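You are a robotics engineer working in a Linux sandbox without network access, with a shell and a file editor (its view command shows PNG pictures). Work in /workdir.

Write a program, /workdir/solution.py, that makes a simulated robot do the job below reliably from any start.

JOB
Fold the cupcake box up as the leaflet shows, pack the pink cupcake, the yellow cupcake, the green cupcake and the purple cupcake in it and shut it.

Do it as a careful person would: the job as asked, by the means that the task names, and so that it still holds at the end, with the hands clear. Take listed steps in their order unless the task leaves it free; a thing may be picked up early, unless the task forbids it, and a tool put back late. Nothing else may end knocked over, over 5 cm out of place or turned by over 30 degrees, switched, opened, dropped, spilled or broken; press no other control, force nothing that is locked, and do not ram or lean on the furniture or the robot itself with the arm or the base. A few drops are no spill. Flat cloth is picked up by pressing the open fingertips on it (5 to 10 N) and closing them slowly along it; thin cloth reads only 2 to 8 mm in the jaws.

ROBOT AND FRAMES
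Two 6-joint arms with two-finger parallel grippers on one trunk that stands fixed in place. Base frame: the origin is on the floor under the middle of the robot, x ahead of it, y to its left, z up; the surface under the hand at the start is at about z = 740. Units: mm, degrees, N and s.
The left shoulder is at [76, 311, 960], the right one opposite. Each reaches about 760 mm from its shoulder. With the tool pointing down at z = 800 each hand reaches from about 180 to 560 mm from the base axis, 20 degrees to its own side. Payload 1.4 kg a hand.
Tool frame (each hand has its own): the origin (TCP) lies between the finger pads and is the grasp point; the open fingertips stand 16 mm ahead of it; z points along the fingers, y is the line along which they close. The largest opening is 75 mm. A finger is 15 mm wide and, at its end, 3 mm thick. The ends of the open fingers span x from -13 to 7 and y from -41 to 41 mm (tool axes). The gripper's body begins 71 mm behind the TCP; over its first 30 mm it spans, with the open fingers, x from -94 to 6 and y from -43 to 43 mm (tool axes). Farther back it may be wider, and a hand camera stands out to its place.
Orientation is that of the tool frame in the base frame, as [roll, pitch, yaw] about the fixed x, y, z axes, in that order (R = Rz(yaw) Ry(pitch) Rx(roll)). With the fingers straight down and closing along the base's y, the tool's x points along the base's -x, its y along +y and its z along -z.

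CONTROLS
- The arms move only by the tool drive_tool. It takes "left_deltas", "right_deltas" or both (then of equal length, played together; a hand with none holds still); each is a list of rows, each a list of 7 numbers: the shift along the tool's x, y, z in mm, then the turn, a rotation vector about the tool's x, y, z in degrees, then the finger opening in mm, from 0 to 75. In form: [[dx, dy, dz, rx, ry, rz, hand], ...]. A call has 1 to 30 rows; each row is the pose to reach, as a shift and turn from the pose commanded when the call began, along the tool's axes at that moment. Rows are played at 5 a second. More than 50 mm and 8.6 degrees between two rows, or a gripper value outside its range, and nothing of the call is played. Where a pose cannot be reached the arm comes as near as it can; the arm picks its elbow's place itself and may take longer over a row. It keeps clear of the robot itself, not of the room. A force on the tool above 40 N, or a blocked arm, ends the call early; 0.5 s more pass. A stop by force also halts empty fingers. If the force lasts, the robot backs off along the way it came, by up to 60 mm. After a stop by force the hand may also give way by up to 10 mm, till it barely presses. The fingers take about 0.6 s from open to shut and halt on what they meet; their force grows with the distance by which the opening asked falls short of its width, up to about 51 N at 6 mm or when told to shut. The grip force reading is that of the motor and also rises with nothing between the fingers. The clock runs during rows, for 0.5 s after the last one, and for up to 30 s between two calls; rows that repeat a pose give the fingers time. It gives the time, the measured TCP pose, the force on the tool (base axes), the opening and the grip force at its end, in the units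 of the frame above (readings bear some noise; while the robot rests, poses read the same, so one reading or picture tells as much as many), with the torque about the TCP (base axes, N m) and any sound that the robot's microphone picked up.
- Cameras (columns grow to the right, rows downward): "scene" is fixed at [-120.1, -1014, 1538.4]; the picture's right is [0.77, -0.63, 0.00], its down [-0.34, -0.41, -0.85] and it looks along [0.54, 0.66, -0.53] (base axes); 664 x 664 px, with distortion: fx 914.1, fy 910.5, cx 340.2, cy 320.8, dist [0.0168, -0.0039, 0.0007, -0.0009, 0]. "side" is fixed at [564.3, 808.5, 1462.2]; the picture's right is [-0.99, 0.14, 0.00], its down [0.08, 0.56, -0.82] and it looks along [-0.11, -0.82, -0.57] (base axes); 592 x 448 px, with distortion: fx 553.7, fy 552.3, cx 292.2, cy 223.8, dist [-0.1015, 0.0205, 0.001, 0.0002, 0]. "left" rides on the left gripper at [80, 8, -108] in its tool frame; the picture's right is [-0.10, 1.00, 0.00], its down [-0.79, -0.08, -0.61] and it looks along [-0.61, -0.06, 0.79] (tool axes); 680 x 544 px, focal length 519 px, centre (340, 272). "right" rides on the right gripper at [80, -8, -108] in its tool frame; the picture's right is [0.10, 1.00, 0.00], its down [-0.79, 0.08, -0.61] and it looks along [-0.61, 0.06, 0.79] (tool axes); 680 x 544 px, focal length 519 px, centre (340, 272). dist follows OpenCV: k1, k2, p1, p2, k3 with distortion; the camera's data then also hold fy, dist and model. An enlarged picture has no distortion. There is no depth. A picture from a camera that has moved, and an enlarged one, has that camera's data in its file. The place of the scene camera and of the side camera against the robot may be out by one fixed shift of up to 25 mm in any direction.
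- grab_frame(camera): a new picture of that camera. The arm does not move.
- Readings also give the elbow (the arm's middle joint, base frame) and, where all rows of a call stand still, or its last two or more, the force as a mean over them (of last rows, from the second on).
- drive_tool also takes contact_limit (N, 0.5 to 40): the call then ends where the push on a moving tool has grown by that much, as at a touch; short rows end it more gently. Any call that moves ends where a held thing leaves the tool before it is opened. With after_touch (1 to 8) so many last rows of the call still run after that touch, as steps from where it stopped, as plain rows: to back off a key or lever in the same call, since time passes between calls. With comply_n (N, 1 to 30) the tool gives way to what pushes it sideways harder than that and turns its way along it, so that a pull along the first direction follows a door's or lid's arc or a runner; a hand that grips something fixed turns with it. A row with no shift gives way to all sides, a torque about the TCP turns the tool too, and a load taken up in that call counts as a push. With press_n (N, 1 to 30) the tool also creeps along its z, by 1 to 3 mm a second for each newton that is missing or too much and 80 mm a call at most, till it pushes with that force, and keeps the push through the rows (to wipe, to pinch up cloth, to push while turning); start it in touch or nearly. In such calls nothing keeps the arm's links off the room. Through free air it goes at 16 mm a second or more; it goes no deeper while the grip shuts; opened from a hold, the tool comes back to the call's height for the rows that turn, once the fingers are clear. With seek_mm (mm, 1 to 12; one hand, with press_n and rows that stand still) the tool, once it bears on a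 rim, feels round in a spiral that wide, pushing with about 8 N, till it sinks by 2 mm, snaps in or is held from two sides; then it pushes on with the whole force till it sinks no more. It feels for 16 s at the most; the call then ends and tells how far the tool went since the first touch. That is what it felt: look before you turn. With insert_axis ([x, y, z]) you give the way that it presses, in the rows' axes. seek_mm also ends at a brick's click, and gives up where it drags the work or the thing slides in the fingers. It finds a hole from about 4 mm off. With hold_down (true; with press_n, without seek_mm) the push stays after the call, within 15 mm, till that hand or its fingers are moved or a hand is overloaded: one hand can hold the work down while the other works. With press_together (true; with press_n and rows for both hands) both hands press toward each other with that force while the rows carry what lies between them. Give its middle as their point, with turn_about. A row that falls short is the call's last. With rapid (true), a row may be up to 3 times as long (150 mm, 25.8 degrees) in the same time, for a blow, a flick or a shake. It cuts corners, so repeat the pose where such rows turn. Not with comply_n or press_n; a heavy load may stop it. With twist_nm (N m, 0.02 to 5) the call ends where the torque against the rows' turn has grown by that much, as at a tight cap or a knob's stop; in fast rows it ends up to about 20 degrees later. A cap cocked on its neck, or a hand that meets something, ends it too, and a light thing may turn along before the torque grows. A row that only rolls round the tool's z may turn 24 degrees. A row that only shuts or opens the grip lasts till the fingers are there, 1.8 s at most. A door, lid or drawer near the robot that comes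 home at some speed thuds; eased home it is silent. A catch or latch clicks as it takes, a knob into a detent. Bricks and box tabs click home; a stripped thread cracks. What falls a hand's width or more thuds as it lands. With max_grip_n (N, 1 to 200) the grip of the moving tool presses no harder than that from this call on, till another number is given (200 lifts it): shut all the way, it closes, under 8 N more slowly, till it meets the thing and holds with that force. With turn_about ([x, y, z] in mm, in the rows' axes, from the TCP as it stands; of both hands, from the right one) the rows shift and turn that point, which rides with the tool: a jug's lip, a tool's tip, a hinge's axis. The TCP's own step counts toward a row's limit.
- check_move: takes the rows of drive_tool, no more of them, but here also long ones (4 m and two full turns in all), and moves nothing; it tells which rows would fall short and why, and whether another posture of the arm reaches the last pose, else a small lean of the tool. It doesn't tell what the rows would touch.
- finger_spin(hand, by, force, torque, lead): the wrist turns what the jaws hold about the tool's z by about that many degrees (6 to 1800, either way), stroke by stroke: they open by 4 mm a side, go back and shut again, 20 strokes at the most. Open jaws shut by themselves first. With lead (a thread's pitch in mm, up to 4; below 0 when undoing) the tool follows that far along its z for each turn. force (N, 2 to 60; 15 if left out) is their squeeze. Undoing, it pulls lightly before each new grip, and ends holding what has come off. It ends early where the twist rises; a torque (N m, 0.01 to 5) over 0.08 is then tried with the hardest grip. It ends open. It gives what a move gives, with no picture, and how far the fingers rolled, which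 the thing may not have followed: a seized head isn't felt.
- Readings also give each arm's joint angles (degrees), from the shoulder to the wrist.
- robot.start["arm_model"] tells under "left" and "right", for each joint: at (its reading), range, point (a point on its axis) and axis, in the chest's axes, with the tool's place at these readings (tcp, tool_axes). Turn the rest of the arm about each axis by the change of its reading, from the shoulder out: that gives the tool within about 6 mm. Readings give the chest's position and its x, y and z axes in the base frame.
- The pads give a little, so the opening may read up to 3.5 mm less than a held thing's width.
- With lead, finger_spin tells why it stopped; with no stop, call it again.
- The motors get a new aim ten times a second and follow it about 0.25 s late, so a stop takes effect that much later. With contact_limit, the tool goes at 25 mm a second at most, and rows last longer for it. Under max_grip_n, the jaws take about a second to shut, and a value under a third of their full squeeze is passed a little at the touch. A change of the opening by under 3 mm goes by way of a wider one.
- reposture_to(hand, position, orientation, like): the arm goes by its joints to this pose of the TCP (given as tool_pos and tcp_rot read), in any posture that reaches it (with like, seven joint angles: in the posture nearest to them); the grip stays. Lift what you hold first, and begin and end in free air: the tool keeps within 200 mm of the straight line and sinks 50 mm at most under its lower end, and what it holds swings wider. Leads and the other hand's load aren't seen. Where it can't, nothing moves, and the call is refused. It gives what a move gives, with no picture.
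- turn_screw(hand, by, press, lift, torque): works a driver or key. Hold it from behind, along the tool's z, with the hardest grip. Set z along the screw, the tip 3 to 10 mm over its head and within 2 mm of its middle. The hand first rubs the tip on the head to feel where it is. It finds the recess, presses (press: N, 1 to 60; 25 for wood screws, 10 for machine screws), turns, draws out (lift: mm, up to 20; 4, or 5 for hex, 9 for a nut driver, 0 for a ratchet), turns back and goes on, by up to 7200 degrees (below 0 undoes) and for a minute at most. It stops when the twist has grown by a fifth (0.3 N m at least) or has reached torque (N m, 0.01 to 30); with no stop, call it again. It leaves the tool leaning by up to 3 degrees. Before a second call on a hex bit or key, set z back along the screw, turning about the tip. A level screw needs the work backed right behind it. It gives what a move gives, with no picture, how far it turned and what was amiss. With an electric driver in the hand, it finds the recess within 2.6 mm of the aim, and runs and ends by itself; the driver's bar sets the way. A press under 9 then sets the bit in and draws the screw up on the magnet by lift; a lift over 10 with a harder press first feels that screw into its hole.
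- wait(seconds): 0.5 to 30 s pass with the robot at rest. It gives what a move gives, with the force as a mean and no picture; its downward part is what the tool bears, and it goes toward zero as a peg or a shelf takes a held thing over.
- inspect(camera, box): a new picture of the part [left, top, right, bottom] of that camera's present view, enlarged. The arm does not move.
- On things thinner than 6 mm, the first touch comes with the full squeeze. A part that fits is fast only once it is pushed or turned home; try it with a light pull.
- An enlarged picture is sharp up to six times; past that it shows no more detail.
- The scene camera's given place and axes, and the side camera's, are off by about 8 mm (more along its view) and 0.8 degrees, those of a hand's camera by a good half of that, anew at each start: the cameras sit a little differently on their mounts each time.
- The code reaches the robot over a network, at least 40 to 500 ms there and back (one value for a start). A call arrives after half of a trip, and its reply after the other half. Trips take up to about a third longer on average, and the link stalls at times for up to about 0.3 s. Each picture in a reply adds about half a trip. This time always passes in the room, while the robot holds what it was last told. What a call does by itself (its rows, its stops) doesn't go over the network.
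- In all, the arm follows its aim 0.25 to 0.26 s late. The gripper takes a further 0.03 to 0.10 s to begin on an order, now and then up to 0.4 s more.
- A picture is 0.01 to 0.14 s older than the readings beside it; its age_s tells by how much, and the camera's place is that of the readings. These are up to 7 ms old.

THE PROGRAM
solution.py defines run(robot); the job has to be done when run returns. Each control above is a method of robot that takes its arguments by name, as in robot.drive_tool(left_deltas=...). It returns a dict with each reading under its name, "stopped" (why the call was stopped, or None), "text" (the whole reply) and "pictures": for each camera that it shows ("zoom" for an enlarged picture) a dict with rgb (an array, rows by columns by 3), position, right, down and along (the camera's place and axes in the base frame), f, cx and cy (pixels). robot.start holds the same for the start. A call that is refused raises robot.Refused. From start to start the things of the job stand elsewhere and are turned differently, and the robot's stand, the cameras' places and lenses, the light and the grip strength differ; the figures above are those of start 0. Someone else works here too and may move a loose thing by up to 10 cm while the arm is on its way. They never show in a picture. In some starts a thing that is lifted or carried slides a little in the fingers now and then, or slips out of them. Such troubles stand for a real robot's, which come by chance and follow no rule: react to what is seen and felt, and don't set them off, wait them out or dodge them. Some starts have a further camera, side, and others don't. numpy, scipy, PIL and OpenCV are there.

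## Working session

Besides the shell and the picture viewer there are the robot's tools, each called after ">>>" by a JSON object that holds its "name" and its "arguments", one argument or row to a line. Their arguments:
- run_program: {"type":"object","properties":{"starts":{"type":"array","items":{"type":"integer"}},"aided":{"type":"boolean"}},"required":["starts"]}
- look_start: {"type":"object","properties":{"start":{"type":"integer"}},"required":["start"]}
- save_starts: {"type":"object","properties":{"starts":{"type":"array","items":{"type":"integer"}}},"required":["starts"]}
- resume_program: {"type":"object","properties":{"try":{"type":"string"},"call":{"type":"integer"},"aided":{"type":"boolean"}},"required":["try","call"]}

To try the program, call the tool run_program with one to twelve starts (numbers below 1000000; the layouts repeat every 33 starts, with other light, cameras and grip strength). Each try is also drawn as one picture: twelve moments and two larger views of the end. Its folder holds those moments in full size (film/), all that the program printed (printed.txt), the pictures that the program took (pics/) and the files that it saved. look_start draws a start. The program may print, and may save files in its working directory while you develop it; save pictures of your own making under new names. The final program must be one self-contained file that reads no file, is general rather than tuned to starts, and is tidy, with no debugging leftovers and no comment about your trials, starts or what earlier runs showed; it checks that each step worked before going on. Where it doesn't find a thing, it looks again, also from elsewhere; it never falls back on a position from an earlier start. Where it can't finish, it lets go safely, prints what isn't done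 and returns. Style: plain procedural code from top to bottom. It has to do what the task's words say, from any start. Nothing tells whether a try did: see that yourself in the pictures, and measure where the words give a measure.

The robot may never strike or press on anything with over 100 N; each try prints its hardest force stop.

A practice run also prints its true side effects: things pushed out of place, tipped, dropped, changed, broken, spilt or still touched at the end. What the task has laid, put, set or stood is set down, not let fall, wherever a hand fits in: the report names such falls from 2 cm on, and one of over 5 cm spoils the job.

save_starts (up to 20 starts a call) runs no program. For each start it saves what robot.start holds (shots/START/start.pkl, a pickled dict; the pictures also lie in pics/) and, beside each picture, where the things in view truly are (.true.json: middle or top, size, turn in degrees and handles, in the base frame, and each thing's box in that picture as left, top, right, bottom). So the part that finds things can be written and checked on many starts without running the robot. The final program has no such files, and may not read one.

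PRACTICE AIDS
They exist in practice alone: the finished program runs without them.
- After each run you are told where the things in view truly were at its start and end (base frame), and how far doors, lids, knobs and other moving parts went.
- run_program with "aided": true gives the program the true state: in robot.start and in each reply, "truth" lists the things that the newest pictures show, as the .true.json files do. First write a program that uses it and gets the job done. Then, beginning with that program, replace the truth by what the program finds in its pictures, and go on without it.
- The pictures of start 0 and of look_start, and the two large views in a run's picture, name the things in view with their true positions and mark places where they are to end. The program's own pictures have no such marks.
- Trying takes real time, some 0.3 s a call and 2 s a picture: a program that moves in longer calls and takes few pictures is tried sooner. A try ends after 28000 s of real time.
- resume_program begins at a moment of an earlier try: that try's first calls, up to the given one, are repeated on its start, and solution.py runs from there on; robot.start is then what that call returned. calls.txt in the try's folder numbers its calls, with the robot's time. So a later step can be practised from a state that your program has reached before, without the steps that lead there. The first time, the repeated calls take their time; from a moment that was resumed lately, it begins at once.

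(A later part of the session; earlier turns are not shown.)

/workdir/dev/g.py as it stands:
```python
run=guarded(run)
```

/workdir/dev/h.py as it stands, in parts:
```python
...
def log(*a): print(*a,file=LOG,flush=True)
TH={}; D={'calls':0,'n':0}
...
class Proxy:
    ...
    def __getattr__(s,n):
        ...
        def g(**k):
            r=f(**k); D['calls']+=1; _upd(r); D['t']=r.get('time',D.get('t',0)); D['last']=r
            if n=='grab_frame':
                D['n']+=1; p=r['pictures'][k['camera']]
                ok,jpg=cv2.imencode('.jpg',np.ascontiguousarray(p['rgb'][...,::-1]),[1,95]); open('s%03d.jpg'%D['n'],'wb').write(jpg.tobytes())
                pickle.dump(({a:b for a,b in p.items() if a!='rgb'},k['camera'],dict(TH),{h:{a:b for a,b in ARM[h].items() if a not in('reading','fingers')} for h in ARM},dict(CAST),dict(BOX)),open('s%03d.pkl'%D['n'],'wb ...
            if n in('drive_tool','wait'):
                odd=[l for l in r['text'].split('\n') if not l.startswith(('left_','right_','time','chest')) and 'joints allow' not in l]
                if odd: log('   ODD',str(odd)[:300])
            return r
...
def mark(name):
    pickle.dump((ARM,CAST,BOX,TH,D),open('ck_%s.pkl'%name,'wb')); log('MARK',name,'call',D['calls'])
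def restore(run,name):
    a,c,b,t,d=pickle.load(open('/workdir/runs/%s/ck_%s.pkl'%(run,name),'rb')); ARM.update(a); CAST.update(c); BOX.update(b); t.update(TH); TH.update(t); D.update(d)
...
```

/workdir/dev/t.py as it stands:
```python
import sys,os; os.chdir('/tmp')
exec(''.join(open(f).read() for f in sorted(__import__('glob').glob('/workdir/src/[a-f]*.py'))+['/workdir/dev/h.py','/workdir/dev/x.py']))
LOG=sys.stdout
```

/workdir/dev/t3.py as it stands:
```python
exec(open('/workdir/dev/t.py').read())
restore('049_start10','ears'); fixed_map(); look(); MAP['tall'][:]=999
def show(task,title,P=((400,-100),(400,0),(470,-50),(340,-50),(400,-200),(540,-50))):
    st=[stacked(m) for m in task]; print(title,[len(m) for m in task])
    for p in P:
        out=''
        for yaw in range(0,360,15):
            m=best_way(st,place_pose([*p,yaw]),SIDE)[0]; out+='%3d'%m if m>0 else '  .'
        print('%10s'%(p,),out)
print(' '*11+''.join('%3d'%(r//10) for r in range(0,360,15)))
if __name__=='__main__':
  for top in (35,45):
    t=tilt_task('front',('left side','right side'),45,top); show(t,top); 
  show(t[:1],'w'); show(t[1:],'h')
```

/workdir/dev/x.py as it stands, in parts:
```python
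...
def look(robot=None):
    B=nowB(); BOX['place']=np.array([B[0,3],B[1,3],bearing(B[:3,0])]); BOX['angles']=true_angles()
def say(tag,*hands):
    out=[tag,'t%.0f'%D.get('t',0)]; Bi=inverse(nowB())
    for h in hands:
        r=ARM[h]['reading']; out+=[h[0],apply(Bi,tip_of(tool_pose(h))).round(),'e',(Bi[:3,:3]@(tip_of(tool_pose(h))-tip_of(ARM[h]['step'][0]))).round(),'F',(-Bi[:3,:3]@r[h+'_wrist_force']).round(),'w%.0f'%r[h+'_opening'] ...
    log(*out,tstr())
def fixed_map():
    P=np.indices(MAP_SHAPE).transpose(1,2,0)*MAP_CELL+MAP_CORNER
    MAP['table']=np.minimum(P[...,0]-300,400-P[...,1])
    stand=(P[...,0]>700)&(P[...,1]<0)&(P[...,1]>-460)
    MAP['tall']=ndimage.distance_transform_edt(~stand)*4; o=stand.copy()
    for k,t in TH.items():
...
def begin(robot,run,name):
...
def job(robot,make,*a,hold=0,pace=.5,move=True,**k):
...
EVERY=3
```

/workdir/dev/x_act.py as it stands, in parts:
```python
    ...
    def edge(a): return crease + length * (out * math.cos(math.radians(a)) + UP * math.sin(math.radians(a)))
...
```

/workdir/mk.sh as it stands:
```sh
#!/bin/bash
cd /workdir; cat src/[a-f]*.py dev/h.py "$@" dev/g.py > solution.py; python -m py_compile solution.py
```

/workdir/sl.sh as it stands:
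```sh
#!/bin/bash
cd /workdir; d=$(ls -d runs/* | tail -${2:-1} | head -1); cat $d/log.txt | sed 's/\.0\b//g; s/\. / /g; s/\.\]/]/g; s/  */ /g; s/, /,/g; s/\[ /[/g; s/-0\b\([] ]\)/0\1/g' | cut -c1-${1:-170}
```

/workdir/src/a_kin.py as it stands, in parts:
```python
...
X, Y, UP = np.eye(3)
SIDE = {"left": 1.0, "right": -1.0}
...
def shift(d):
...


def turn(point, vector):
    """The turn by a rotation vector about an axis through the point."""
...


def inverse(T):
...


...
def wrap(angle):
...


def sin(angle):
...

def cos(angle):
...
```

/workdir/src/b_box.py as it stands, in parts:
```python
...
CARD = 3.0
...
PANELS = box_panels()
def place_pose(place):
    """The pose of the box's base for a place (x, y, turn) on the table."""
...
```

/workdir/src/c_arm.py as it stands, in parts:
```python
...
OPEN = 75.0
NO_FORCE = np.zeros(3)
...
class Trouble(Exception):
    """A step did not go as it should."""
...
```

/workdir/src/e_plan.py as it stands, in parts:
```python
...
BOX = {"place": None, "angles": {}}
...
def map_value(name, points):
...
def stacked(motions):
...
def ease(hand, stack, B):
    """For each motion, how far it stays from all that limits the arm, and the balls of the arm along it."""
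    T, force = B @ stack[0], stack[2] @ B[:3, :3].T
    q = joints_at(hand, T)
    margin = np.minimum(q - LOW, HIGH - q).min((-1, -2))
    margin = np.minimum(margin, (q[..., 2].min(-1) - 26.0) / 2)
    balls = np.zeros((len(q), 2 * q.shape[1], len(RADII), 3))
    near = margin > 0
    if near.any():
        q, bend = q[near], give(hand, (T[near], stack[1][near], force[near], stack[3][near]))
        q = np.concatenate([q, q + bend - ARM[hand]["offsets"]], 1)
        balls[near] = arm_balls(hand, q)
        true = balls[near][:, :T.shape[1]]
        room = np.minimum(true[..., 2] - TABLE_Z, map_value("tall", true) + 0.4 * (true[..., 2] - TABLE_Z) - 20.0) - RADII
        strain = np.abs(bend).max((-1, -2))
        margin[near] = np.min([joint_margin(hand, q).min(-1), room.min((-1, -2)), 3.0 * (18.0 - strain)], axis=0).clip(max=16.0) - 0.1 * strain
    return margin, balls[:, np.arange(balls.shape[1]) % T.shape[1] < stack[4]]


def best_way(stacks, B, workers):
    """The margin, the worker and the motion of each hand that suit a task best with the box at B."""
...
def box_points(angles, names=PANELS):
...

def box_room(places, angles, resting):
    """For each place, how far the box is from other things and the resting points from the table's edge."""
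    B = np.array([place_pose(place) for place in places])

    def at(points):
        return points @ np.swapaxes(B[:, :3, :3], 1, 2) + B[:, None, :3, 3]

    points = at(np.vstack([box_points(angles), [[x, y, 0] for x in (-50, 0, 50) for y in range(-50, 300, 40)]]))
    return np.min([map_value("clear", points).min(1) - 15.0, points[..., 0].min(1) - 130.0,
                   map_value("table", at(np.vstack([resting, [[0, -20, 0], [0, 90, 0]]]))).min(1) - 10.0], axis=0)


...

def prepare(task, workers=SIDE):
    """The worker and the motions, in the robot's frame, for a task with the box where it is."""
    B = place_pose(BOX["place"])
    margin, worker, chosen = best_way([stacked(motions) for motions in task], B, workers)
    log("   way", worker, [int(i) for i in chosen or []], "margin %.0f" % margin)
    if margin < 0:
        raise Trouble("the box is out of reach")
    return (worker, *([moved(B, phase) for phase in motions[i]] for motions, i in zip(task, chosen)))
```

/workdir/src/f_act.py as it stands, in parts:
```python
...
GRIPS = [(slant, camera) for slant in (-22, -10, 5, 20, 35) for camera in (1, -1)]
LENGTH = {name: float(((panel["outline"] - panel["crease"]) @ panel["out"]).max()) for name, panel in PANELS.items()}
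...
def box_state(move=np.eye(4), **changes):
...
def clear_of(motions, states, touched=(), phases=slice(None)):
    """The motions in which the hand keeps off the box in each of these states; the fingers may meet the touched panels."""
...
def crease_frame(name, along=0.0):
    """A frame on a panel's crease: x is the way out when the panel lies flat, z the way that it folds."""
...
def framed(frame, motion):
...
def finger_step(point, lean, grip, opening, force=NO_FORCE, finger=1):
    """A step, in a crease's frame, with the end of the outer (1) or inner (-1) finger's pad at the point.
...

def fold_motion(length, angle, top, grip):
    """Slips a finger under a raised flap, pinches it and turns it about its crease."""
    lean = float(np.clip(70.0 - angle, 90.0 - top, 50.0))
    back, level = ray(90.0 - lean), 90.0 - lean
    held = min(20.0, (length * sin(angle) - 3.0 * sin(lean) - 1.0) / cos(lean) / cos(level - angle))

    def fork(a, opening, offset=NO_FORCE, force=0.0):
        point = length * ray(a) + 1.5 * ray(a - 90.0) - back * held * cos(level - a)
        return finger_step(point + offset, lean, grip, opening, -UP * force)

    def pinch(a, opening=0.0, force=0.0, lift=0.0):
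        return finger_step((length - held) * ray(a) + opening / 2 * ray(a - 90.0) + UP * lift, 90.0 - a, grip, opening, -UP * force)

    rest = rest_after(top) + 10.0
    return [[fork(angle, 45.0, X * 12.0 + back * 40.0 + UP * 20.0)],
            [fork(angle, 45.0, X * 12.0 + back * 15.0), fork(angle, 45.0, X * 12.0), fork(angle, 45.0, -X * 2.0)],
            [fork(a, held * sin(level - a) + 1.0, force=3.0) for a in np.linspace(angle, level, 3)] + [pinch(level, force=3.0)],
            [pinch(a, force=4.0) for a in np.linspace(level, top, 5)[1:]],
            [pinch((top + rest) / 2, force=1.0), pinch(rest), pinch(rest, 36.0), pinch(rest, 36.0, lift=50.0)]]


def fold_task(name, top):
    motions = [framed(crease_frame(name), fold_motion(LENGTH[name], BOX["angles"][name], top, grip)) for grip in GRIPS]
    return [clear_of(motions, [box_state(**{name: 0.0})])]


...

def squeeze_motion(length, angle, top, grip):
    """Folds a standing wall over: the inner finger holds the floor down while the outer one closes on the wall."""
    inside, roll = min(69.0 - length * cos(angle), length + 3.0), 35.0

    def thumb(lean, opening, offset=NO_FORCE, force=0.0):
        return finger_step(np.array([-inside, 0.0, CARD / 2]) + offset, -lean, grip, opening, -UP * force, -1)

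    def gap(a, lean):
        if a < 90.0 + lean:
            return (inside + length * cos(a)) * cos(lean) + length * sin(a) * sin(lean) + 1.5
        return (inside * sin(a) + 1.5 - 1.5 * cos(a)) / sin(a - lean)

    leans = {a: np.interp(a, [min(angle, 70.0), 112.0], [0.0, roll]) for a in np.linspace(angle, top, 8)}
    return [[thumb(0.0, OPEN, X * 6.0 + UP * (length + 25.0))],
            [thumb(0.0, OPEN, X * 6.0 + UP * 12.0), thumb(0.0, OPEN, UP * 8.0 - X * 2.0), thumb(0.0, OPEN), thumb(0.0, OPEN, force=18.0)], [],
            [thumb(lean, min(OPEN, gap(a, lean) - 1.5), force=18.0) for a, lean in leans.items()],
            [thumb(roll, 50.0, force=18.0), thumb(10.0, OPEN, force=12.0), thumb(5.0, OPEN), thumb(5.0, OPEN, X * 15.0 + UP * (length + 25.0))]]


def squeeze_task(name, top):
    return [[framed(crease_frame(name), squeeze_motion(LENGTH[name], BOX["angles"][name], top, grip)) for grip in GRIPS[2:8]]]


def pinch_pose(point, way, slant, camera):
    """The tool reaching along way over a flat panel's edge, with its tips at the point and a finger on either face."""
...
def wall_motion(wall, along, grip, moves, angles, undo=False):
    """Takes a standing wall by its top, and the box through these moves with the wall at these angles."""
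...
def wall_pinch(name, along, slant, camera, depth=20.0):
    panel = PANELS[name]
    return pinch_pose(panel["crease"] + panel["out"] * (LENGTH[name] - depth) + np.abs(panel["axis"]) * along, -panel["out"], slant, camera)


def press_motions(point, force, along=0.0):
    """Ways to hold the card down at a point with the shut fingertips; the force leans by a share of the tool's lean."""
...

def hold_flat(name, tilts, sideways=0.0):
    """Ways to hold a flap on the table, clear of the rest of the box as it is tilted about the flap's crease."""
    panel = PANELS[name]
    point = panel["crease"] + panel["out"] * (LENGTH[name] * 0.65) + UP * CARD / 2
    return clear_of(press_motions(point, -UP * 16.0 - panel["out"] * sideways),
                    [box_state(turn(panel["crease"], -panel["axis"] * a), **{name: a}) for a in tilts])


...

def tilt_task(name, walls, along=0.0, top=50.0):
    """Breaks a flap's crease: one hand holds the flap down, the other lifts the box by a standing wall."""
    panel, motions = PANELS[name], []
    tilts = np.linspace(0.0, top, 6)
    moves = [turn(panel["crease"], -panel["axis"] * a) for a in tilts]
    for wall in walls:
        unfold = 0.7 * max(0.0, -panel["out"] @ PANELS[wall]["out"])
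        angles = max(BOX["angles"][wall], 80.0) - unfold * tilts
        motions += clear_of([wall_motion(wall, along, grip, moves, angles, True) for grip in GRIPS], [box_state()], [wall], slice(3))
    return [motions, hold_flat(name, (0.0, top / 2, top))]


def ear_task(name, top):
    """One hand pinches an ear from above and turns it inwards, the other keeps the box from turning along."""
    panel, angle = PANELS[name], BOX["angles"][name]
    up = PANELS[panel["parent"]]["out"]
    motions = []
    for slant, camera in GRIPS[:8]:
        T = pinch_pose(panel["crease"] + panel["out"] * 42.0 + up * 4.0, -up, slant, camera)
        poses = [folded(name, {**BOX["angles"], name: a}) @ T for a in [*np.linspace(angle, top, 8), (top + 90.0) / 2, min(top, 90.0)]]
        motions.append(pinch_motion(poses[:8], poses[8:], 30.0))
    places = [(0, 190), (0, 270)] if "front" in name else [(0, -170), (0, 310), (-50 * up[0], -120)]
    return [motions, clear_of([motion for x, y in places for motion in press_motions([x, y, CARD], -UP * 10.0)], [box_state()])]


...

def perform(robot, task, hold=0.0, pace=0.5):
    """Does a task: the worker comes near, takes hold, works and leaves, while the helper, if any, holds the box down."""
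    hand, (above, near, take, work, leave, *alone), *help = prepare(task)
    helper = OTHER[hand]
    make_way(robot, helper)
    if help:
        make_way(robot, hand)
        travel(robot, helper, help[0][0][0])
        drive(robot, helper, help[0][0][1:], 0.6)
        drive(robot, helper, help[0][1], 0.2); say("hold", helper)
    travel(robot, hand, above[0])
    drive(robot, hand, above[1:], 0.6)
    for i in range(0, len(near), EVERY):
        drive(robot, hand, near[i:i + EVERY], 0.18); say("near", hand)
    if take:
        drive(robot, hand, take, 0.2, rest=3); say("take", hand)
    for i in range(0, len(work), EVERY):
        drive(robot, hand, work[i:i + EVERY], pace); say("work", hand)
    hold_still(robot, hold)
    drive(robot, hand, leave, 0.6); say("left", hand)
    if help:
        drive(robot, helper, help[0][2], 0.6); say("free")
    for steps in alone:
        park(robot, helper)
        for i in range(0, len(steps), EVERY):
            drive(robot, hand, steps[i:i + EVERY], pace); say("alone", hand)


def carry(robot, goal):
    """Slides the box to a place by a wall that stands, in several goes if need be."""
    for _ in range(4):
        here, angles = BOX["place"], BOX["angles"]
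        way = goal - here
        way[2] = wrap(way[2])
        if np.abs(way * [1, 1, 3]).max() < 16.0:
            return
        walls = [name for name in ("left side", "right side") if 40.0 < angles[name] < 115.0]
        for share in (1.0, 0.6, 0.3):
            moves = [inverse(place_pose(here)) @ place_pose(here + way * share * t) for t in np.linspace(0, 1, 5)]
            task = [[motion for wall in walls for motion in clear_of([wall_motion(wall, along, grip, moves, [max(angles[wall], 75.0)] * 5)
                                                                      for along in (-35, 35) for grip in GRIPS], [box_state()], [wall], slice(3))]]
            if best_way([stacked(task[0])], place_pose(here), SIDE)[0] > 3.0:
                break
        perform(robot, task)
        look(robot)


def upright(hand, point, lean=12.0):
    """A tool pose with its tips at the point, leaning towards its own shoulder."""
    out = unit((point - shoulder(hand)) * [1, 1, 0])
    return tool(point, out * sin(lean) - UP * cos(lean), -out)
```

View /tmp/m.png

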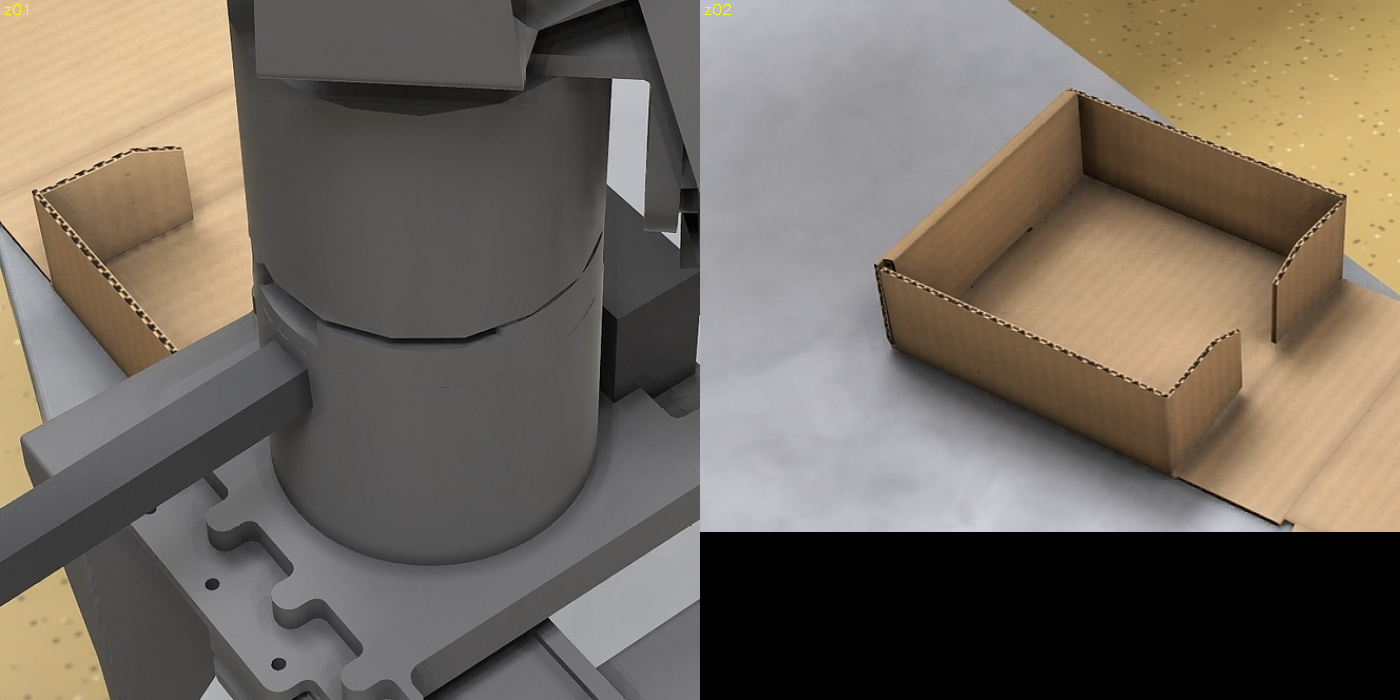

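```bash
cd /workdir; python - <<'E'
s=open('src/f_act.py').read()
a=s.index('def squeeze_motion'); b=s.index('def squeeze_task')
s=s[:a]+'''def squeeze_motion(length, angle, top, grip):
    """Folds a standing wall over: the inner finger holds the floor down while the outer one closes on the wall and presses it."""
    inside = min(69.0 - length * cos(angle), length + 3.0)

    def thumb(lean, opening, offset=NO_FORCE, force=0.0):
        return finger_step(np.array([-inside, 0.0, CARD / 2]) + offset, -lean, grip, opening, -UP * force, -1)

    def gap(a, lean):
        if a < 90.0 + lean:
            return (inside + length * cos(a)) * cos(lean) + length * sin(a) * sin(lean) + 1.5
        return (inside * sin(a) + 1.5 - 1.5 * cos(a)) / sin(a - lean)

    leans = {a: np.interp(a, [min(angle, 70.0), 112.0, 132.0, 170.0], [0.0, 35.0, 35.0, 20.0]) for a in np.linspace(angle, top, 10)}
    return [[thumb(0.0, OPEN, X * 6.0 + UP * (length + 25.0)), thumb(0.0, OPEN, X * 6.0 + UP * 14.0)],
            [thumb(0.0, OPEN, UP * 8.0 - X * 2.0), thumb(0.0, OPEN), thumb(0.0, OPEN, force=18.0)], [],
            [thumb(lean, min(OPEN, gap(a, lean) - 1.5), force=18.0) for a, lean in leans.items()],
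            [thumb(35.0, 50.0, force=18.0), thumb(10.0, OPEN, force=12.0), thumb(5.0, OPEN), thumb(5.0, OPEN, X * 15.0 + UP * (length + 25.0))]]


'''+s[b:]
s=s.replace('''def hold_flat(name''','''def seat_task():
    """Presses on the rolled wall's top, with the fingertips' long side across it, till its tabs are in their slots."""
    motions = press_motions(np.array([0.0, -78.0, 57.0]), -UP * 16.0)
    return [[[above, press, [], [], leave] for above, press, leave in motions if abs(press[0][0][1, 0]) > 0.7 and press[0][0][2, 2] < -0.95]]


def hold_flat(name''')
s=s.replace("LENGTH[name] * 0.65","(LENGTH[name] - 15.0)").replace("press_motions(point, -UP * 16.0 - panel","press_motions(point, -UP * 17.0 - panel")
open('src/f_act.py','w').write(s)
E
cat > dev/t4.py <<'E'
__name__='x'; exec(open('/workdir/dev/t3.py').read())
restore('055_start10','roll'); look()
P=((400,-200),(400,-100),(400,0),(400,100),(500,-200),(500,-100),(500,0))
show(tilt_task('right wing',['left side'],45,45),'tilt rw',P)
BOX['angles']['right wing']=13
show(fold_task('right wing',118),'fold rw',P)
show(tilt_task('flap',['left side','right side'],45,42),'tilt flap',P)
BOX['angles']['flap']=13
show(fold_task('flap',118),'fold flap',P)
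E
python dev/t4.py
```

```text
             0  1  3  4  6  7  9 10 12 13 15 16 18 19 21 22 24 25 27 28 30 31 33 34
tilt rw [6, 70]
(400, -200)  15 15 15 15 14  3  .  .  .  .  .  .  .  .  .  .  .  .  .  .  .  .  .  4
(400, -100)  15 15 15 14 13  3  .  .  .  .  .  .  .  .  .  .  .  .  .  .  .  .  .  9
  (400, 0)  15 15 14  4  9  4  .  .  .  .  .  1  . 10 15 15 15 14  8  .  .  .  . 10
(400, 100)   .  .  .  .  .  .  .  .  .  .  .  3 15 15 15 15 15 12 10  .  .  .  .  .
(500, -200)   0  5 11 15 15 14 12  0  .  .  .  .  .  .  .  .  .  .  .  .  .  .  .  .
(500, -100)   7  6  .  8 15 14 13 10  .  .  .  .  .  .  .  .  .  .  .  .  .  .  .  .
  (500, 0)   .  .  .  .  . 10 12 11  .  0  .  .  .  .  .  .  .  .  .  .  .  .  .  .
fold rw [9]
(400, -200)   .  .  6  .  .  .  .  .  .  .  .  .  .  . 13  8  .  .  .  .  .  .  .  .
(400, -100)   .  .  4  .  .  .  .  .  .  .  .  .  .  .  5  .  .  .  .  .  .  .  .  .
  (400, 0)   .  .  .  .  .  .  .  .  .  .  .  .  .  .  .  .  .  .  .  .  .  .  .  .
(400, 100)   .  .  .  .  .  .  .  .  .  .  .  .  .  .  .  .  .  .  .  .  .  .  .  .
(500, -200)   .  .  . 15  6  .  .  .  .  .  .  .  .  .  .  .  .  .  .  .  .  .  .  .
(500, -100)   .  .  . 15  8  .  .  .  .  .  .  .  .  .  .  .  .  .  .  .  .  .  .  .
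  (500, 0)   .  .  . 15  8  .  .  .  .  .  .  .  .  .  .  .  .  .  .  .  .  .  .  .
tilt flap [12, 79]
(400, -200)   0 11  8  .  .  .  .  .  .  .  .  .  .  .  .  .  .  .  .  .  .  .  .  .
(400, -100)   .  .  2  .  .  .  .  .  .  .  .  .  .  .  .  .  .  .  .  .  .  .  .  .
  (400, 0)   .  .  .  .  .  .  .  .  .  .  .  .  .  .  .  .  .  .  .  .  .  .  .  .
(400, 100)   .  .  .  .  .  .  .  .  .  .  1  .  .  .  .  .  .  .  .  .  .  .  .  .
(500, -200)   .  9 15 12  .  .  .  .  .  .  .  .  .  .  .  .  .  .  .  .  .  .  .  .
(500, -100)   .  . 10  8  .  .  .  .  .  .  .  .  .  .  .  .  .  .  .  .  .  .  .  .
  (500, 0)   .  .  .  9  .  .  .  .  2 11  .  .  .  .  .  .  .  .  .  .  .  .  .  .
fold flap [10]
(400, -200)  15  .  .  .  .  .  .  .  .  .  .  . 10  .  .  .  .  .  .  .  .  . 15 15
(400, -100)  15  .  .  .  .  .  .  .  .  .  .  . 15 10  .  .  .  .  .  .  .  . 10 15
  (400, 0)  15  .  .  .  .  .  .  .  .  .  .  . 15 15  .  .  .  .  .  .  .  .  . 15
(400, 100)  15  .  .  .  .  .  .  .  .  .  .  . 15 15  7  .  .  .  .  .  .  .  . 11
(500, -200)  15 15  .  .  .  .  .  .  .  .  . 15  .  .  .  .  .  .  .  .  .  .  . 15
(500, -100)  15 15  .  .  .  .  .  .  .  .  . 15 15  .  .  .  .  .  .  .  .  .  . 15
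  (500, 0)  15 15  .  .  .  .  .  .  .  .  . 15 15  5  .  .  .  .  .  .  .  .  .  7
```

```bash
cd /workdir; python - <<'E'
s=open('src/f_act.py').read()
s=s.replace('''def fold_motion(length, angle, top, grip):''','''def fold_motion(length, angle, top, steepest, grip):''')
s=s.replace("90.0 - top, 50.0))","90.0 - top, steepest))")
s=s.replace('''    return [[fork(angle, 45.0, X * 12.0 + back * 40.0 + UP * 20.0)],
            [fork(angle, 45.0, X * 12.0 + back * 15.0), fork(angle, 45.0, X * 12.0), fork(angle, 45.0, -X * 2.0)],''','''    return [[fork(angle, 45.0, X * 18.0 + back * 40.0 + UP * 20.0), fork(angle, 45.0, X * 18.0 + UP * 10.0)],
            [fork(angle, 45.0, X * 18.0, 1.0), fork(angle, 45.0, -X * 2.0, 1.0)],''')
s=s.replace('''def fold_task(name, top):
    motions = [framed(crease_frame(name), fold_motion(LENGTH[name], BOX["angles"][name], top, grip)) for grip in GRIPS]''','''def fold_task(name, top, steepest):
    frame = crease_frame(name) @ shift(-X * 3.0)
    motions = [framed(frame, fold_motion(LENGTH[name], BOX["angles"][name], top, steepest, grip)) for grip in GRIPS]''')
s=s.replace('''        unfold = 0.7 * max(0.0, -panel["out"] @ PANELS[wall]["out"])''','''        unfold = 0.7 * (name == "left side" or name == "right side")''')
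a=s.index('def carry'); b=s.index('def upright')
s=s[:a]+'''def carry(robot, goal):
    """Slides the box to a place by a wall that stands, in several goes if need be."""
    goal = goal.copy()
    for _ in range(6):
        here, angles = BOX["place"], BOX["angles"]
        way = goal - here
        if np.abs(way * [1, 1, 3]).max() < 16.0:
            return
        walls = [name for name in ("left side", "right side") if 40.0 < angles[name] < 115.0]
        for share in (1.0, 0.7, 0.5, 0.3):
            moves = [inverse(place_pose(here)) @ place_pose(here + way * share * t) for t in np.linspace(0, 1, 7)]
            task = [[motion for wall in walls for motion in clear_of([wall_motion(wall, along, grip, moves, [max(angles[wall], 75.0)] * 7)
                                                                      for along in (-35, 35) for grip in GRIPS], [box_state()], [wall], slice(3))]]
            if best_way([stacked(task[0])], place_pose(here), SIDE)[0] > 3.0:
                break
        perform(robot, task, quiet=True)
        look(robot)
        expected = here[2] + way[2] * share
        goal[2] += BOX["place"][2] - expected - wrap(BOX["place"][2] - expected)
        log("   carried", share, BOX["place"].round())


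'''+s[b:]
s=s.replace("def perform(robot, task, hold=0.0, pace=0.5):","def perform(robot, task, hold=0.0, pace=0.5, quiet=False):\n    D['quiet']=quiet; EVERY=99 if quiet else D.get('every',3)")
open('src/f_act.py','w').write(s)
s=open('src/e_plan.py').read()
a=s.index('def box_room'); b=s.index('def prepare')
s=s[:a]+'''def box_room(places, resting=np.zeros((0, 3))):
    """For each place, how far the box is from other things, and it and the resting points from the table's edge."""
    places = np.asarray(places, float)
    turns = np.exp(1j * np.radians(places[..., 2:]))

    def at(points):
        spots = (points[:, 0] + 1j * points[:, 1]) * turns + places[..., :1] + 1j * places[..., 1:2]
        return np.stack([spots.real, spots.imag], -1)

    points = at(np.vstack([box_points(BOX["angles"]), [[x, y, 0] for x in (-72, 0, 72) for y in range(-50, 300, 40)]]))
    return np.min([map_value("clear", points).min(-1) - 15.0, points[..., 0].min(-1) - 130.0,
                   map_value("table", at(np.vstack([resting, [[-30, -20, 0], [30, -20, 0], [0, 110, 0]]]))).min(-1) - 10.0], axis=0)


def best_place(tasks, resting):
    """The nearest place, that the box can slide to, where each of these tasks is easy; None if there is none."""
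    here = BOX["place"]
    stacks = [[stacked(motions) for motions in task] for task in tasks]
    grid = np.mgrid[280:601:40, -420:261:40, -180:181:15].reshape(3, -1).T + [0, 0, here[2]]
    grid = grid[box_room(grid, resting) > 0]
    on_the_way = box_room(here + (grid - here)[:, None] * np.linspace(0.1, 0.9, 9)[:, None]).min(1)
    places = np.vstack([here, grid[on_the_way > min(box_room(here) - 2.0, -3.0)]])
    costs = np.linalg.norm((places - here) * [1, 1, 3], axis=1) / 100.0 + 2.0
    costs[0] = 0.0 if box_room(here, resting) > -10 else 50.0
    best = (-30.0, None)
    for i in np.argsort(costs):
        if 12.0 - costs[i] < best[0]:
            break
        merit = 12.0
        for stack in stacks:
            if merit - costs[i] > best[0] and merit > 0:
                merit = min(merit, best_way(stack, place_pose(places[i]), SIDE)[0])
        if merit > 2.0 and merit - costs[i] > best[0]:
            best = (merit - costs[i], places[i])
    return best[1]


'''+s[b:]
open('src/e_plan.py','w').write(s)
s=open('dev/x.py').read()
a=s.index('def job'); 
s=s[:a]+'''def job(robot,make,*a,hold=0,pace=.5,move=True,rest=None,**k):
    look(); t=_time.time(); task=make(*a,**k); log('==',make.__name__,a,[len(x) for x in task])
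    if move:
        if rest is None:
            P=PANELS[a[0]] if a and a[0] in PANELS and 'ear' not in a[0] else None
            rest=[P['crease']+P['out']*d for d in (-50,30)] if P else [[-60,0,0],[60,0,0]]
        p=best_place([task],np.array(rest)); log('   place',BOX['place'].round(),'->',p is not None and p.round(),'%.1fs'%(_time.time()-t))
        if p is None: raise Trouble('no place')
        carry(robot,p); task=make(*a,**k)
    perform(robot,task,hold,pace); look()
'''
s=s.replace("def say(tag,*hands):\n","def say(tag,*hands):\n    if D.get('quiet') and tag!='end': return\n")
open('dev/x.py','w').write(s)
E
cat > dev/t4.py <<'E'
__name__='x'; exec(open('/workdir/dev/t3.py').read())
restore('055_start10','roll'); look()
P=((400,-200),(400,0),(400,100),(500,-200),(500,0),(500,100))
BOX['angles']['right wing']=13
show(fold_task('right wing',100,50),'fold rw',P)
show(fold_task('right wing',100,40),'fold rw',P)
BOX['angles']['right wing']=55
show(squeeze_task('right wing',160),'sq rw',P)
E
python dev/t4.py
cat > dev/e16.py <<'E'
def run(robot):
    robot=begin(robot,'055_start10','roll'); D['start']=10
    job(robot,seat_task,pace=.3,hold=1,move=False); mark('seat')
    for w,o in (('right','left'),('left','right')):
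        job(robot,tilt_task,w+' wing',[o+' side'],45,45)
        job(robot,fold_task,w+' wing',105,45,hold=5)
        job(robot,squeeze_task,w+' wing',160,hold=5,pace=.3); mark(w)
E
./mk.sh dev/x.py dev/e16.py
```

```text
             0  1  3  4  6  7  9 10 12 13 15 16 18 19 21 22 24 25 27 28 30 31 33 34
fold rw [10]
(400, -200)   .  . 15  .  .  .  .  .  .  .  .  .  .  . 15 15 15 15 15  .  .  .  .  .
  (400, 0)   .  .  .  0  .  .  .  .  .  .  .  .  .  . 10 15 15 10  .  .  .  .  .  .
(400, 100)   .  .  .  .  .  .  .  .  .  .  .  .  .  . 12 10  .  .  .  .  .  .  .  .
(500, -200)   .  .  . 15  8  .  .  .  .  .  .  .  . 15 15 12  .  .  .  .  .  .  .  .
  (500, 0)   .  .  . 14  8  .  .  .  .  .  .  .  . 12  7  .  .  .  .  .  .  .  .  .
(500, 100)   .  .  .  .  8  .  .  .  .  .  .  .  2  8  .  .  .  .  .  .  .  .  .  .
fold rw [10]
(400, -200)   .  . 15  5  .  .  .  .  .  .  .  .  . 11 15 15 15 15 15  .  .  .  .  .
  (400, 0)   .  . 12  4  .  .  .  .  .  .  .  .  .  7 15 15 15 10  .  .  .  .  .  .
(400, 100)   .  .  .  0  .  .  .  .  .  .  .  .  .  3 15 10  .  .  .  .  .  .  .  .
(500, -200)   .  .  7 15 15  .  .  .  .  .  .  . 13 15 15 12  .  .  .  .  .  .  .  .
  (500, 0)   .  .  . 15 15 11  5  .  .  .  .  6 15 15  7  .  .  .  .  .  .  .  .  .
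(500, 100)   .  .  .  8 10 11  6  .  .  .  .  6 15  9  .  .  .  .  .  .  .  .  .  .
sq rw [6]
(400, -200)  13 15  3  .  .  .  .  .  .  .  . 10 12  7  2  .  .  .  .  .  .  .  .  .
  (400, 0)  15 15  8  .  .  .  .  .  .  .  . 12 11  .  .  .  .  .  .  .  .  .  2 14
(400, 100)  15 15  9  .  .  .  .  .  .  .  . 14 12  .  .  .  .  .  .  .  .  . 10 14
(500, -200)   . 13 15 15  5  1  8  4  7  4 12  .  .  .  .  .  .  .  .  .  .  .  .  .
  (500, 0)   6 15 15 15 14  4  2  4 10 11 15 10  .  .  .  .  .  .  .  .  .  .  .  .
(500, 100)   5 15 15 15 14  4  4  0 10 14 15 14  .  .  .  .  .  .  .  .  .  .  .  .
```

>>> {"name": "resume_program", "arguments": {
  "try": "055_start10",
  "call": 246,
  "aided": true
}}

```text
start 10: the program ran to its end; ended at 715 s after 14 calls; force stops 0; side effects: none; picture: runs/056_start10/film.png
truly, at the start (base frame, mm): cupcake box middle [413.0, -6.0, 741.0], turned 173.0 degrees; pink cupcake middle [633.0, 80.0, 761.0], turned -125.0 degrees; cupcake box inside top [413.0, -8.0, 743.0], turned 173.0 degrees; yellow cupcake middle [400.0, 282.0, 761.0], turned 117.0 degrees; green cupcake middle [640.0, 235.0, 761.0], turned -166.0 degrees; purple cupcake middle [444.0, 352.0, 761.0], turned 5.0 degrees; cupcake box right back ear middle [297.0, -99.0, 741.0], turned to 0.0 degrees (shut 90.0, open 0.0); cupcake box right side middle [311.0, 7.0, 741.0], turned to -0.0 degrees (shut 90.0, open 0.0); cupcake box back wall middle [399.0, -113.0, 741.0], turned to -0.0 degrees (shut 90.0, open 0.0); cupcake box right lid wing middle [293.0, -207.0, 741.0], turned to 0.0 degrees (shut 90.0, open 0.0); cupcake box right front ear middle [325.0, 114.0, 741.0], turned to -0.0 degrees (shut 90.0, open 0.0); cupcake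 box lid middle [385.0, -215.0, 741.0], turned to -0.0 degrees (shut 90.0, open 0.0); cupcake box front wall middle [427.0, 101.0, 741.0], turned to -0.0 degrees (shut 90.0, open 0.0); cupcake box inner wall middle [435.0, 160.0, 741.0], turned to -0.0 degrees (shut 90.0, open 0.0); cupcake box wall top middle [431.0, 131.0, 741.0], turned to -0.0 degrees (shut 90.0, open 0.0); cupcake box left back ear middle [501.0, -126.0, 741.0], turned to 0.0 degrees (shut 90.0, open 0.0)
truly, at the end (base frame, mm): cupcake box middle [566.0, -385.0, 742.0], turned 62.0 degrees; pink cupcake middle [635.0, 79.0, 761.0], turned -126.0 degrees; cupcake box inside top [565.0, -385.0, 743.0], turned 62.0 degrees; yellow cupcake middle [400.0, 282.0, 761.0], turned 117.0 degrees; green cupcake middle [640.0, 235.0, 761.0], turned -166.0 degrees; purple cupcake middle [444.0, 352.0, 761.0], turned 5.0 degrees; cupcake box right lid wing middle [419.0, -204.0, 742.0], turned to -0.0 degrees (shut 90.0, open 0.0); cupcake box lid middle [379.0, -287.0, 742.0], turned to 0.0 degrees (shut 90.0, open 0.0); cupcake box lid flap middle [292.0, -241.0, 742.0], turned to 0.1 degrees (shut 90.0, open 0.0); cupcake box back wall middle [470.0, -335.0, 742.0], turned to -0.0 degrees (shut 90.0, open 0.0); cupcake box right back ear middle [520.0, -306.0, 770.0], turned to 90.5 degrees (shut 90.0, open 0.0); cupcake box left lid wing middle [333.0, -367.0, 742.0], turned to 0.9 degrees (shut 90.0, open 0.0); cupcake box left back ear middle [476.0, -392.0, 769.0], turned to 92.3 degrees (shut 90.0, open 0.0); cupcake box right side middle [603.0, -316.0, 768.0], turned to 85.6 degrees (shut 90.0, open 0.0); cupcake box left side middle [530.0, -454.0, 768.0], turned to 87.4 degrees (shut 90.0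, open 0.0); cupcake box right front ear middle [659.0, -379.0, 770.0], turned to 88.4 degrees (shut 90.0, open 0.0)
truly, parts that move: cupcake box right back ear turns from 90 (shut) to 0 (open) degrees: 0 at the start, 0 to 91.2 on the way, 90.5 at the end; cupcake box right side turns from 90 (shut) to 0 (open) degrees: -0 at the start, -0 to 90.2 on the way, 85.6 at the end; cupcake box back wall turns from 90 (shut) to 0 (open) degrees: -0 at the start, -0.3 to 0.1 on the way, -0 at the end; cupcake box right lid wing turns from 90 (shut) to 0 (open) degrees: 0 at the start, 0 to 0.1 on the way, -0 at the end; cupcake box right front ear turns from 90 (shut) to 0 (open) degrees: -0 at the start, -0 to 102.8 on the way, 88.4 at the end; cupcake box lid turns from 90 (shut) to 0 (open) degrees: -0 at the start, -0.1 to 0.1 on the way, 0 at the end; cupcake box front wall turns from 90 (shut) to 0 (open) degrees: -0 at the start, -0 to 91.7 on the way, 89.8 at the end; cupcake box inner wall turns from 90 (shut) to 0 (open) degrees: -0 at the start, -0 to 108.9 on the way, 108 at the end
```

```bash
cd /workdir; ./sl.sh 200
```

```text
== seat_task () [18]
 way right [0] margin 16
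near t681 r [1 -78 57] e [1 0 0] F [-1 2 -17] w0 
left t684 r [0 -78 119] e [0 0 -3] F [0 0 0] w0 
MARK seat call 251
== tilt_task ('right wing',['left side'],45,45) [6,71]
 place [403 -51 19] -> [560 -380 64] 5.3s
 way right [0] margin 4
 carried 1 [563 -371 63]
 way right [0,64] margin 7
 ODD ['stops so far: 1','stopped in row 21 (left hand): the arm was blocked; the commanded pose is now the measured one']
TROUBLE an arm was held up: stopped in row 21 (left hand): the arm was blocked; the comm
end t715 l [98 225 12] e [0 0 0] F [-1 0 0] w0 r [-170 205 268] e [0 0 0] F [1 0 0] w75 box(566,-385,742,62 t0) rfe=88 ls=87 rs=86 
```

```bash
cd /workdir; python - <<'E'
s=open('src/f_act.py').read()
s=s.replace('''-UP * 17.0 - panel["out"] * sideways)''','''-UP * 17.0 - panel["out"] * sideways, 0.35)''')
open('src/f_act.py','w').write(s)
s=open('src/e_plan.py').read()
s=s.replace("3.0 * (18.0 - strain)","4.0 * (15.0 - strain)")
open('src/e_plan.py','w').write(s)
s=open('dev/h.py').read()
s=s.replace("                if odd: log","                odd+=[l for l in r['text'].split('\\n') if any(w in l.lower() for w in('click','sound','hear','thud')) and l not in odd]+[(k,v) for k,v in r.items() if 'sound' in k and v]\n                if odd: log")
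open('dev/h.py','w').write(s)
E
cat > dev/t4.py <<'E'
__name__='x'; exec(open('/workdir/dev/t3.py').read())
restore('056_start10','seat'); look(); fixed_map(); print(BOX['place'],TH.keys())
P=((440,-200),(440,-100),(520,-200),(520,-100),(520,0))
t=tilt_task('right wing',['left side'],45,45)
show(t,'tilt rw',P); show(t[:1],'w',P)
for p in P: print(p,box_room([[*p,a] for a in range(0,120,15)],np.array([[22,227,0],[102,227,0]])).round())
E
python dev/t4.py
```

```text
             0  1  3  4  6  7  9 10 12 13 15 16 18 19 21 22 24 25 27 28 30 31 33 34
[ 405.7 -255.8    6. ] dict_keys(['cupcake box', 'pink cupcake', 'inside', 'yellow cupcake', 'green cupcake', 'purple cupcake', 'left side', 'left back ear', 'left front ear', 'back wall', 'front wall', 'wall top', 'right side', 'inner wall', 'left lid wing', 'right back ear', 'lid', 'right front ear', 'lid flap', 'right lid wing'])
tilt rw [6, 70]
(440, -200)   .  .  .  .  .  .  .  .  .  .  .  .  .  .  .  .  .  .  .  .  .  .  .  .
(440, -100)   .  .  .  .  .  .  .  .  .  .  .  .  .  .  .  .  .  .  .  .  .  .  .  .
(520, -200)   .  .  .  .  .  2  .  .  .  .  .  .  .  .  .  .  .  .  .  .  .  .  .  .
(520, -100)   .  .  .  .  .  .  .  .  .  .  .  .  .  .  .  .  .  .  .  .  .  .  .  .
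  (520, 0)   .  .  .  .  .  .  .  .  .  .  .  .  .  .  .  .  .  .  .  .  .  .  .  .
w [6]
(440, -200)   .  .  .  .  . 14 16 16 16 16 16 16 12  7 16 16 16 16 16 16 16  9  .  .
(440, -100)   .  .  3 16 12  . 12 16 16 16 16 16 11  .  .  4  3 12 16 16 16 13  .  .
(520, -200)   .  .  .  .  .  5 16 16 16 16 10  .  .  .  .  .  .  5 14 14  .  .  .  .
(520, -100)   .  .  .  .  .  .  4 16 16 16 11  .  .  .  .  .  .  .  .  5  .  .  .  .
  (520, 0)   .  .  .  8 16 13  .  . 16 16  0  .  .  .  .  .  .  .  .  .  .  .  .  .
(440, -200) [  40.   92.   36.  -15.  -56.  -84.  -97. -116.]
(440, -100) [  13.    8.   36.  -15.  -56.  -84.  -97. -116.]
(520, -200) [-15.  32.  10. -15. -15. -15. -17. -36.]
(520, -100) [-15.  18.  10. -15. -15. -15. -17. -36.]
(520, 0) [-15.  -7.  -2. -15. -15. -15. -17. -36.]
```

```bash
cd /workdir; python - <<'E'
s=open('src/e_plan.py').read()
a=s.index('def best_place'); b=s.index('def prepare')
s=s[:a]+'''GRID_CORNER, GRID_STEP = np.array([240.0, -480.0, 0.0]), np.array([40.0, 40.0, 15.0])
GRID = np.indices((11, 22, 24)).transpose(1, 2, 3, 0) * GRID_STEP + GRID_CORNER


def way_length(a, b):
    return np.linalg.norm((b - a) * [1, 1, 3], axis=-1)


def way_to(goal, room):
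    """The places through which the box can slide to the goal, with one corner at most; None if there is no way."""
    here = BOX["place"]

    def free(a, b, shares):
        cells = (a[..., None, :] + (b - a)[..., None, :] * shares[:, None] - GRID_CORNER) / GRID_STEP
        cells[..., 2] %= 24
        return ndimage.map_coordinates(room, np.moveaxis(cells, -1, 0), order=1, mode="nearest").min(-1)

    least = min(free(here, here, np.zeros(1)) - 2.0, 0.0)
    corners = np.vstack([here, GRID[room[..., :24] > 0]])
    corners[:, 2] = here[2] + wrap(corners[:, 2] - here[2])
    goals = np.column_stack([np.tile(goal[:2], (len(corners), 1)), corners[:, 2] + wrap(goal[2] - corners[:, 2])])
    shares = np.linspace(0.0, 1.0, 13)
    good = np.minimum(free(here, corners, shares), free(corners, goals, shares)) >= least
    if not good.any():
        return None
    i = np.where(good, way_length(here, corners) + way_length(corners, goals) + 100.0 * (np.arange(len(good)) > 0), np.inf).argmin()
    return [corners[i], goals[i]]


def best_place(tasks, resting):
    """The way to the nearest place where each of these tasks is easy; None if there is none."""
    here = BOX["place"]
    stacks = [[stacked(motions) for motions in task] for task in tasks]
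    room = box_room(GRID).clip(max=30.0)
    room = np.concatenate([room, room[..., :1]], -1)
    places = np.vstack([here, GRID[box_room(GRID, resting) > 0]])
    places[:, 2] = here[2] + wrap(places[:, 2] - here[2])
    costs = way_length(here, places) / 120.0 + 2.0
    costs[0] = 0.0 if box_room(here, resting) > -10 else 50.0
    best = (-30.0, None)
    for i in np.argsort(costs):
        if 12.0 - costs[i] < best[0]:
            break
        merit = 12.0
        for stack in stacks:
            if merit - costs[i] > best[0] and merit > 0:
                merit = min(merit, best_way(stack, place_pose(places[i]), SIDE)[0])
        if merit > 2.0 and merit - costs[i] > best[0]:
            way = way_to(places[i], room) if i else []
            best = best if way is None else (merit - costs[i], way)
    return best[1]


'''+s[b:]
s=s.replace('''    return np.min([map_value("clear", points).min(-1) - 15.0, points[..., 0].min(-1) - 130.0,''','''    reach = 570.0 - np.hypot(places[..., 0] - 60.0, np.abs(places[..., 1]) - 300.0)
    return np.min([map_value("clear", points).min(-1) - 15.0, points[..., 0].min(-1) - 130.0, reach,''')
open('src/e_plan.py','w').write(s)
s=open('src/f_act.py').read()
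s=s.replace('''    return pinch_pose(panel["crease"] + panel["out"] * (LENGTH[name] - depth) + np.abs(panel["axis"]) * along, -panel["out"], slant, camera)''','''    middle = panel["crease"] + UP * (3.3 if name == "front" else 0.0)
    return pinch_pose(middle + panel["out"] * (LENGTH[name] - depth) + np.abs(panel["axis"]) * along, -panel["out"], slant, camera)


def walls_to_hold():
    """The walls by which the box can be taken."""
    angles = BOX["angles"]
    return [name for name in ("left side", "right side") if 40.0 < angles[name] < 115.0] + ["front"] * (angles["inner"] > 70.0)


def wall_motions(walls, alongs, moves, unfold=0.0, undo=False):
    motions = []
    for wall in walls:
        angles = max(BOX["angles"][wall], 78.0) - np.linspace(0.0, unfold, len(moves))
        motions += clear_of([wall_motion(wall, along, grip, moves, angles, undo) for along in alongs for grip in GRIPS],
                            [box_state()], [wall, "rim", "inner"] + ["left front ear", "right front ear"] * (wall == "front"), slice(3))
    return motions''')
a=s.index('def tilt_task'); b=s.index('def ear_task')
s=s[:a]+'''def tilt_task(name, top):
    """Breaks a flap's crease: one hand holds the flap down, the other lifts the box by a standing wall."""
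    panel = PANELS[name]
    moves = [turn(panel["crease"], -panel["axis"] * a) for a in np.linspace(0.0, top, 6)]
    motions = wall_motions(walls_to_hold(), (-40, 40), moves, 0.7 * top * name.endswith("side"), True)
    return [motions, hold_flat(name, (0.0, top / 2, top))]


'''+s[b:]
a=s.index('def carry'); b=s.index('def upright')
s=s[:a]+'''def carry(robot, goal):
    """Slides the box to a place by a wall that stands, in several goes if need be."""
    for _ in range(6):
        here = BOX["place"]
        way = goal - here
        way[2] = wrap(way[2])
        if np.abs(way * [1, 1, 3]).max() < 18.0:
            return
        for share in (1.0, 0.7, 0.5, 0.3):
            moves = [inverse(place_pose(here)) @ place_pose(here + way * share * t) for t in np.linspace(0, 1, 7)]
            task = [wall_motions(walls_to_hold(), (-35, 35), moves)]
            if best_way([stacked(task[0])], place_pose(here), SIDE)[0] > 3.0:
                break
        perform(robot, task, quiet=True)
        look(robot)
        log("   carried", share, BOX["place"].round())


'''+s[b:]
open('src/f_act.py','w').write(s)
s=open('dev/x.py').read()
s=s.replace("'->',p is not None and p.round()","'->',p is not None and np.round(p).tolist()").replace("        carry(robot,p); task","        for g in p: carry(robot,g)\n        task")
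s=s.replace("for d in (-50,30)]","for d in {'squeeze_task':(-45,0),'fold_task':(-10,10)}.get(make.__name__,(0,30))]")
open('dev/x.py','w').write(s)
E
cat > dev/t4.py <<'E'
__name__='x'; exec(open('/workdir/dev/t3.py').read())
TH.clear(); restore('056_start10','seat'); look(); fixed_map(); print(BOX['place'])
P=((440,-200),(440,-100),(440,0),(520,-200),(520,-100),(520,0))
t=tilt_task('right wing',45); show(t,'tilt rw',P)
t0=_time.time(); print(best_place([t],np.array([[72,227,0],[102,227,0]])),_time.time()-t0)
t=tilt_task('flap',42); show(t,'tilt flap',P)
E
python dev/t4.py
```

```text
             0  1  3  4  6  7  9 10 12 13 15 16 18 19 21 22 24 25 27 28 30 31 33 34
[403.3 -50.9  19. ]
tilt rw [39, 71]
(440, -200)   .  .  .  .  .  .  0  .  .  .  .  .  .  1  .  .  .  .  .  .  .  .  .  .
(440, -100)   .  .  .  .  .  .  .  .  .  2  4 15 15 15 15 15  .  .  .  .  .  .  .  .
  (440, 0)   .  .  .  .  .  .  .  .  4  3  4 15 15 15 15 15 15  3  .  .  .  .  .  .
(520, -200)   .  .  .  .  .  .  1  .  .  .  .  .  .  .  .  .  .  .  .  .  .  .  .  .
(520, -100)   .  .  .  .  .  .  .  .  2  .  6 15 15 15 15  1  .  .  .  .  .  .  .  .
  (520, 0)   .  .  .  .  .  .  .  .  1  0 15 15 15 15 15 15 10  .  .  .  .  .  .  .
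[array([403.3, -50.9,  19. ]), array([ 480., -400.,   60.])] 11.032824277877808
tilt flap [39, 82]
(440, -200)   . 13 15  .  .  .  .  .  .  .  .  .  .  .  .  .  .  .  .  .  .  .  .  .
(440, -100)   .  . 15  .  .  .  .  .  .  .  .  .  .  .  .  .  .  .  .  .  .  .  .  .
  (440, 0)   .  .  .  6  .  .  .  .  .  8  .  .  .  .  .  .  .  .  .  .  .  .  .  .
(520, -200)   . 14 15 15  6  .  .  .  .  .  .  .  .  .  .  .  .  .  .  .  .  .  .  .
(520, -100)   .  . 14 15 11  .  .  .  .  .  .  .  .  .  .  .  .  .  .  .  .  .  .  .
  (520, 0)   .  .  .  8  7  .  .  . 10 10  .  .  .  .  .  .  .  .  .  .  .  .  .  .
```

```bash
cd /workdir; python - <<'E'
s=open('src/f_act.py').read()
s=s.replace('''    return [[framed(crease_frame(name), squeeze_motion(LENGTH[name], BOX["angles"][name], top, grip)) for grip in GRIPS[2:8]]]''','''    motions = [framed(crease_frame(name), squeeze_motion(LENGTH[name], BOX["angles"][name], top, grip)) for grip in GRIPS[2:]]
    return [clear_of(motions, [box_state(**{name: 0.0})])]''')
open('src/f_act.py','w').write(s)
s=open('dev/x.py').read()
s=s.replace("def job(robot,make,*a,hold=0,pace=.5,move=True,rest=None,**k):","def job(robot,make,*a,hold=0,pace=.5,move=True,rest=None,also=None,**k):")
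s=s.replace("p=best_place([task],np.array(rest));","p=best_place([task,also],np.array(rest)) if also else None\n        if p is None: p=best_place([task],np.array(rest))\n       ")
s+='''def ahead(make,name,angle,*a):
    old=BOX['angles'][name]; BOX['angles'][name]=angle; t=make(name,*a); BOX['angles'][name]=old; return t
'''
open('dev/x.py','w').write(s)
E
cat > dev/e16.py <<'E'
def run(robot):
    robot=begin(robot,'056_start10','seat'); D['start']=10
    for w,top in (('left wing',160),('flap',170),('right wing',160)):
        job(robot,tilt_task,w,45,also=ahead(fold_task,w,13,102,45))
        job(robot,fold_task,w,102,45,hold=5)
        job(robot,squeeze_task,w,top,hold=5,pace=.3); mark(w[:4])
E
./mk.sh dev/x.py dev/e16.py
```

```text
(no output)
```

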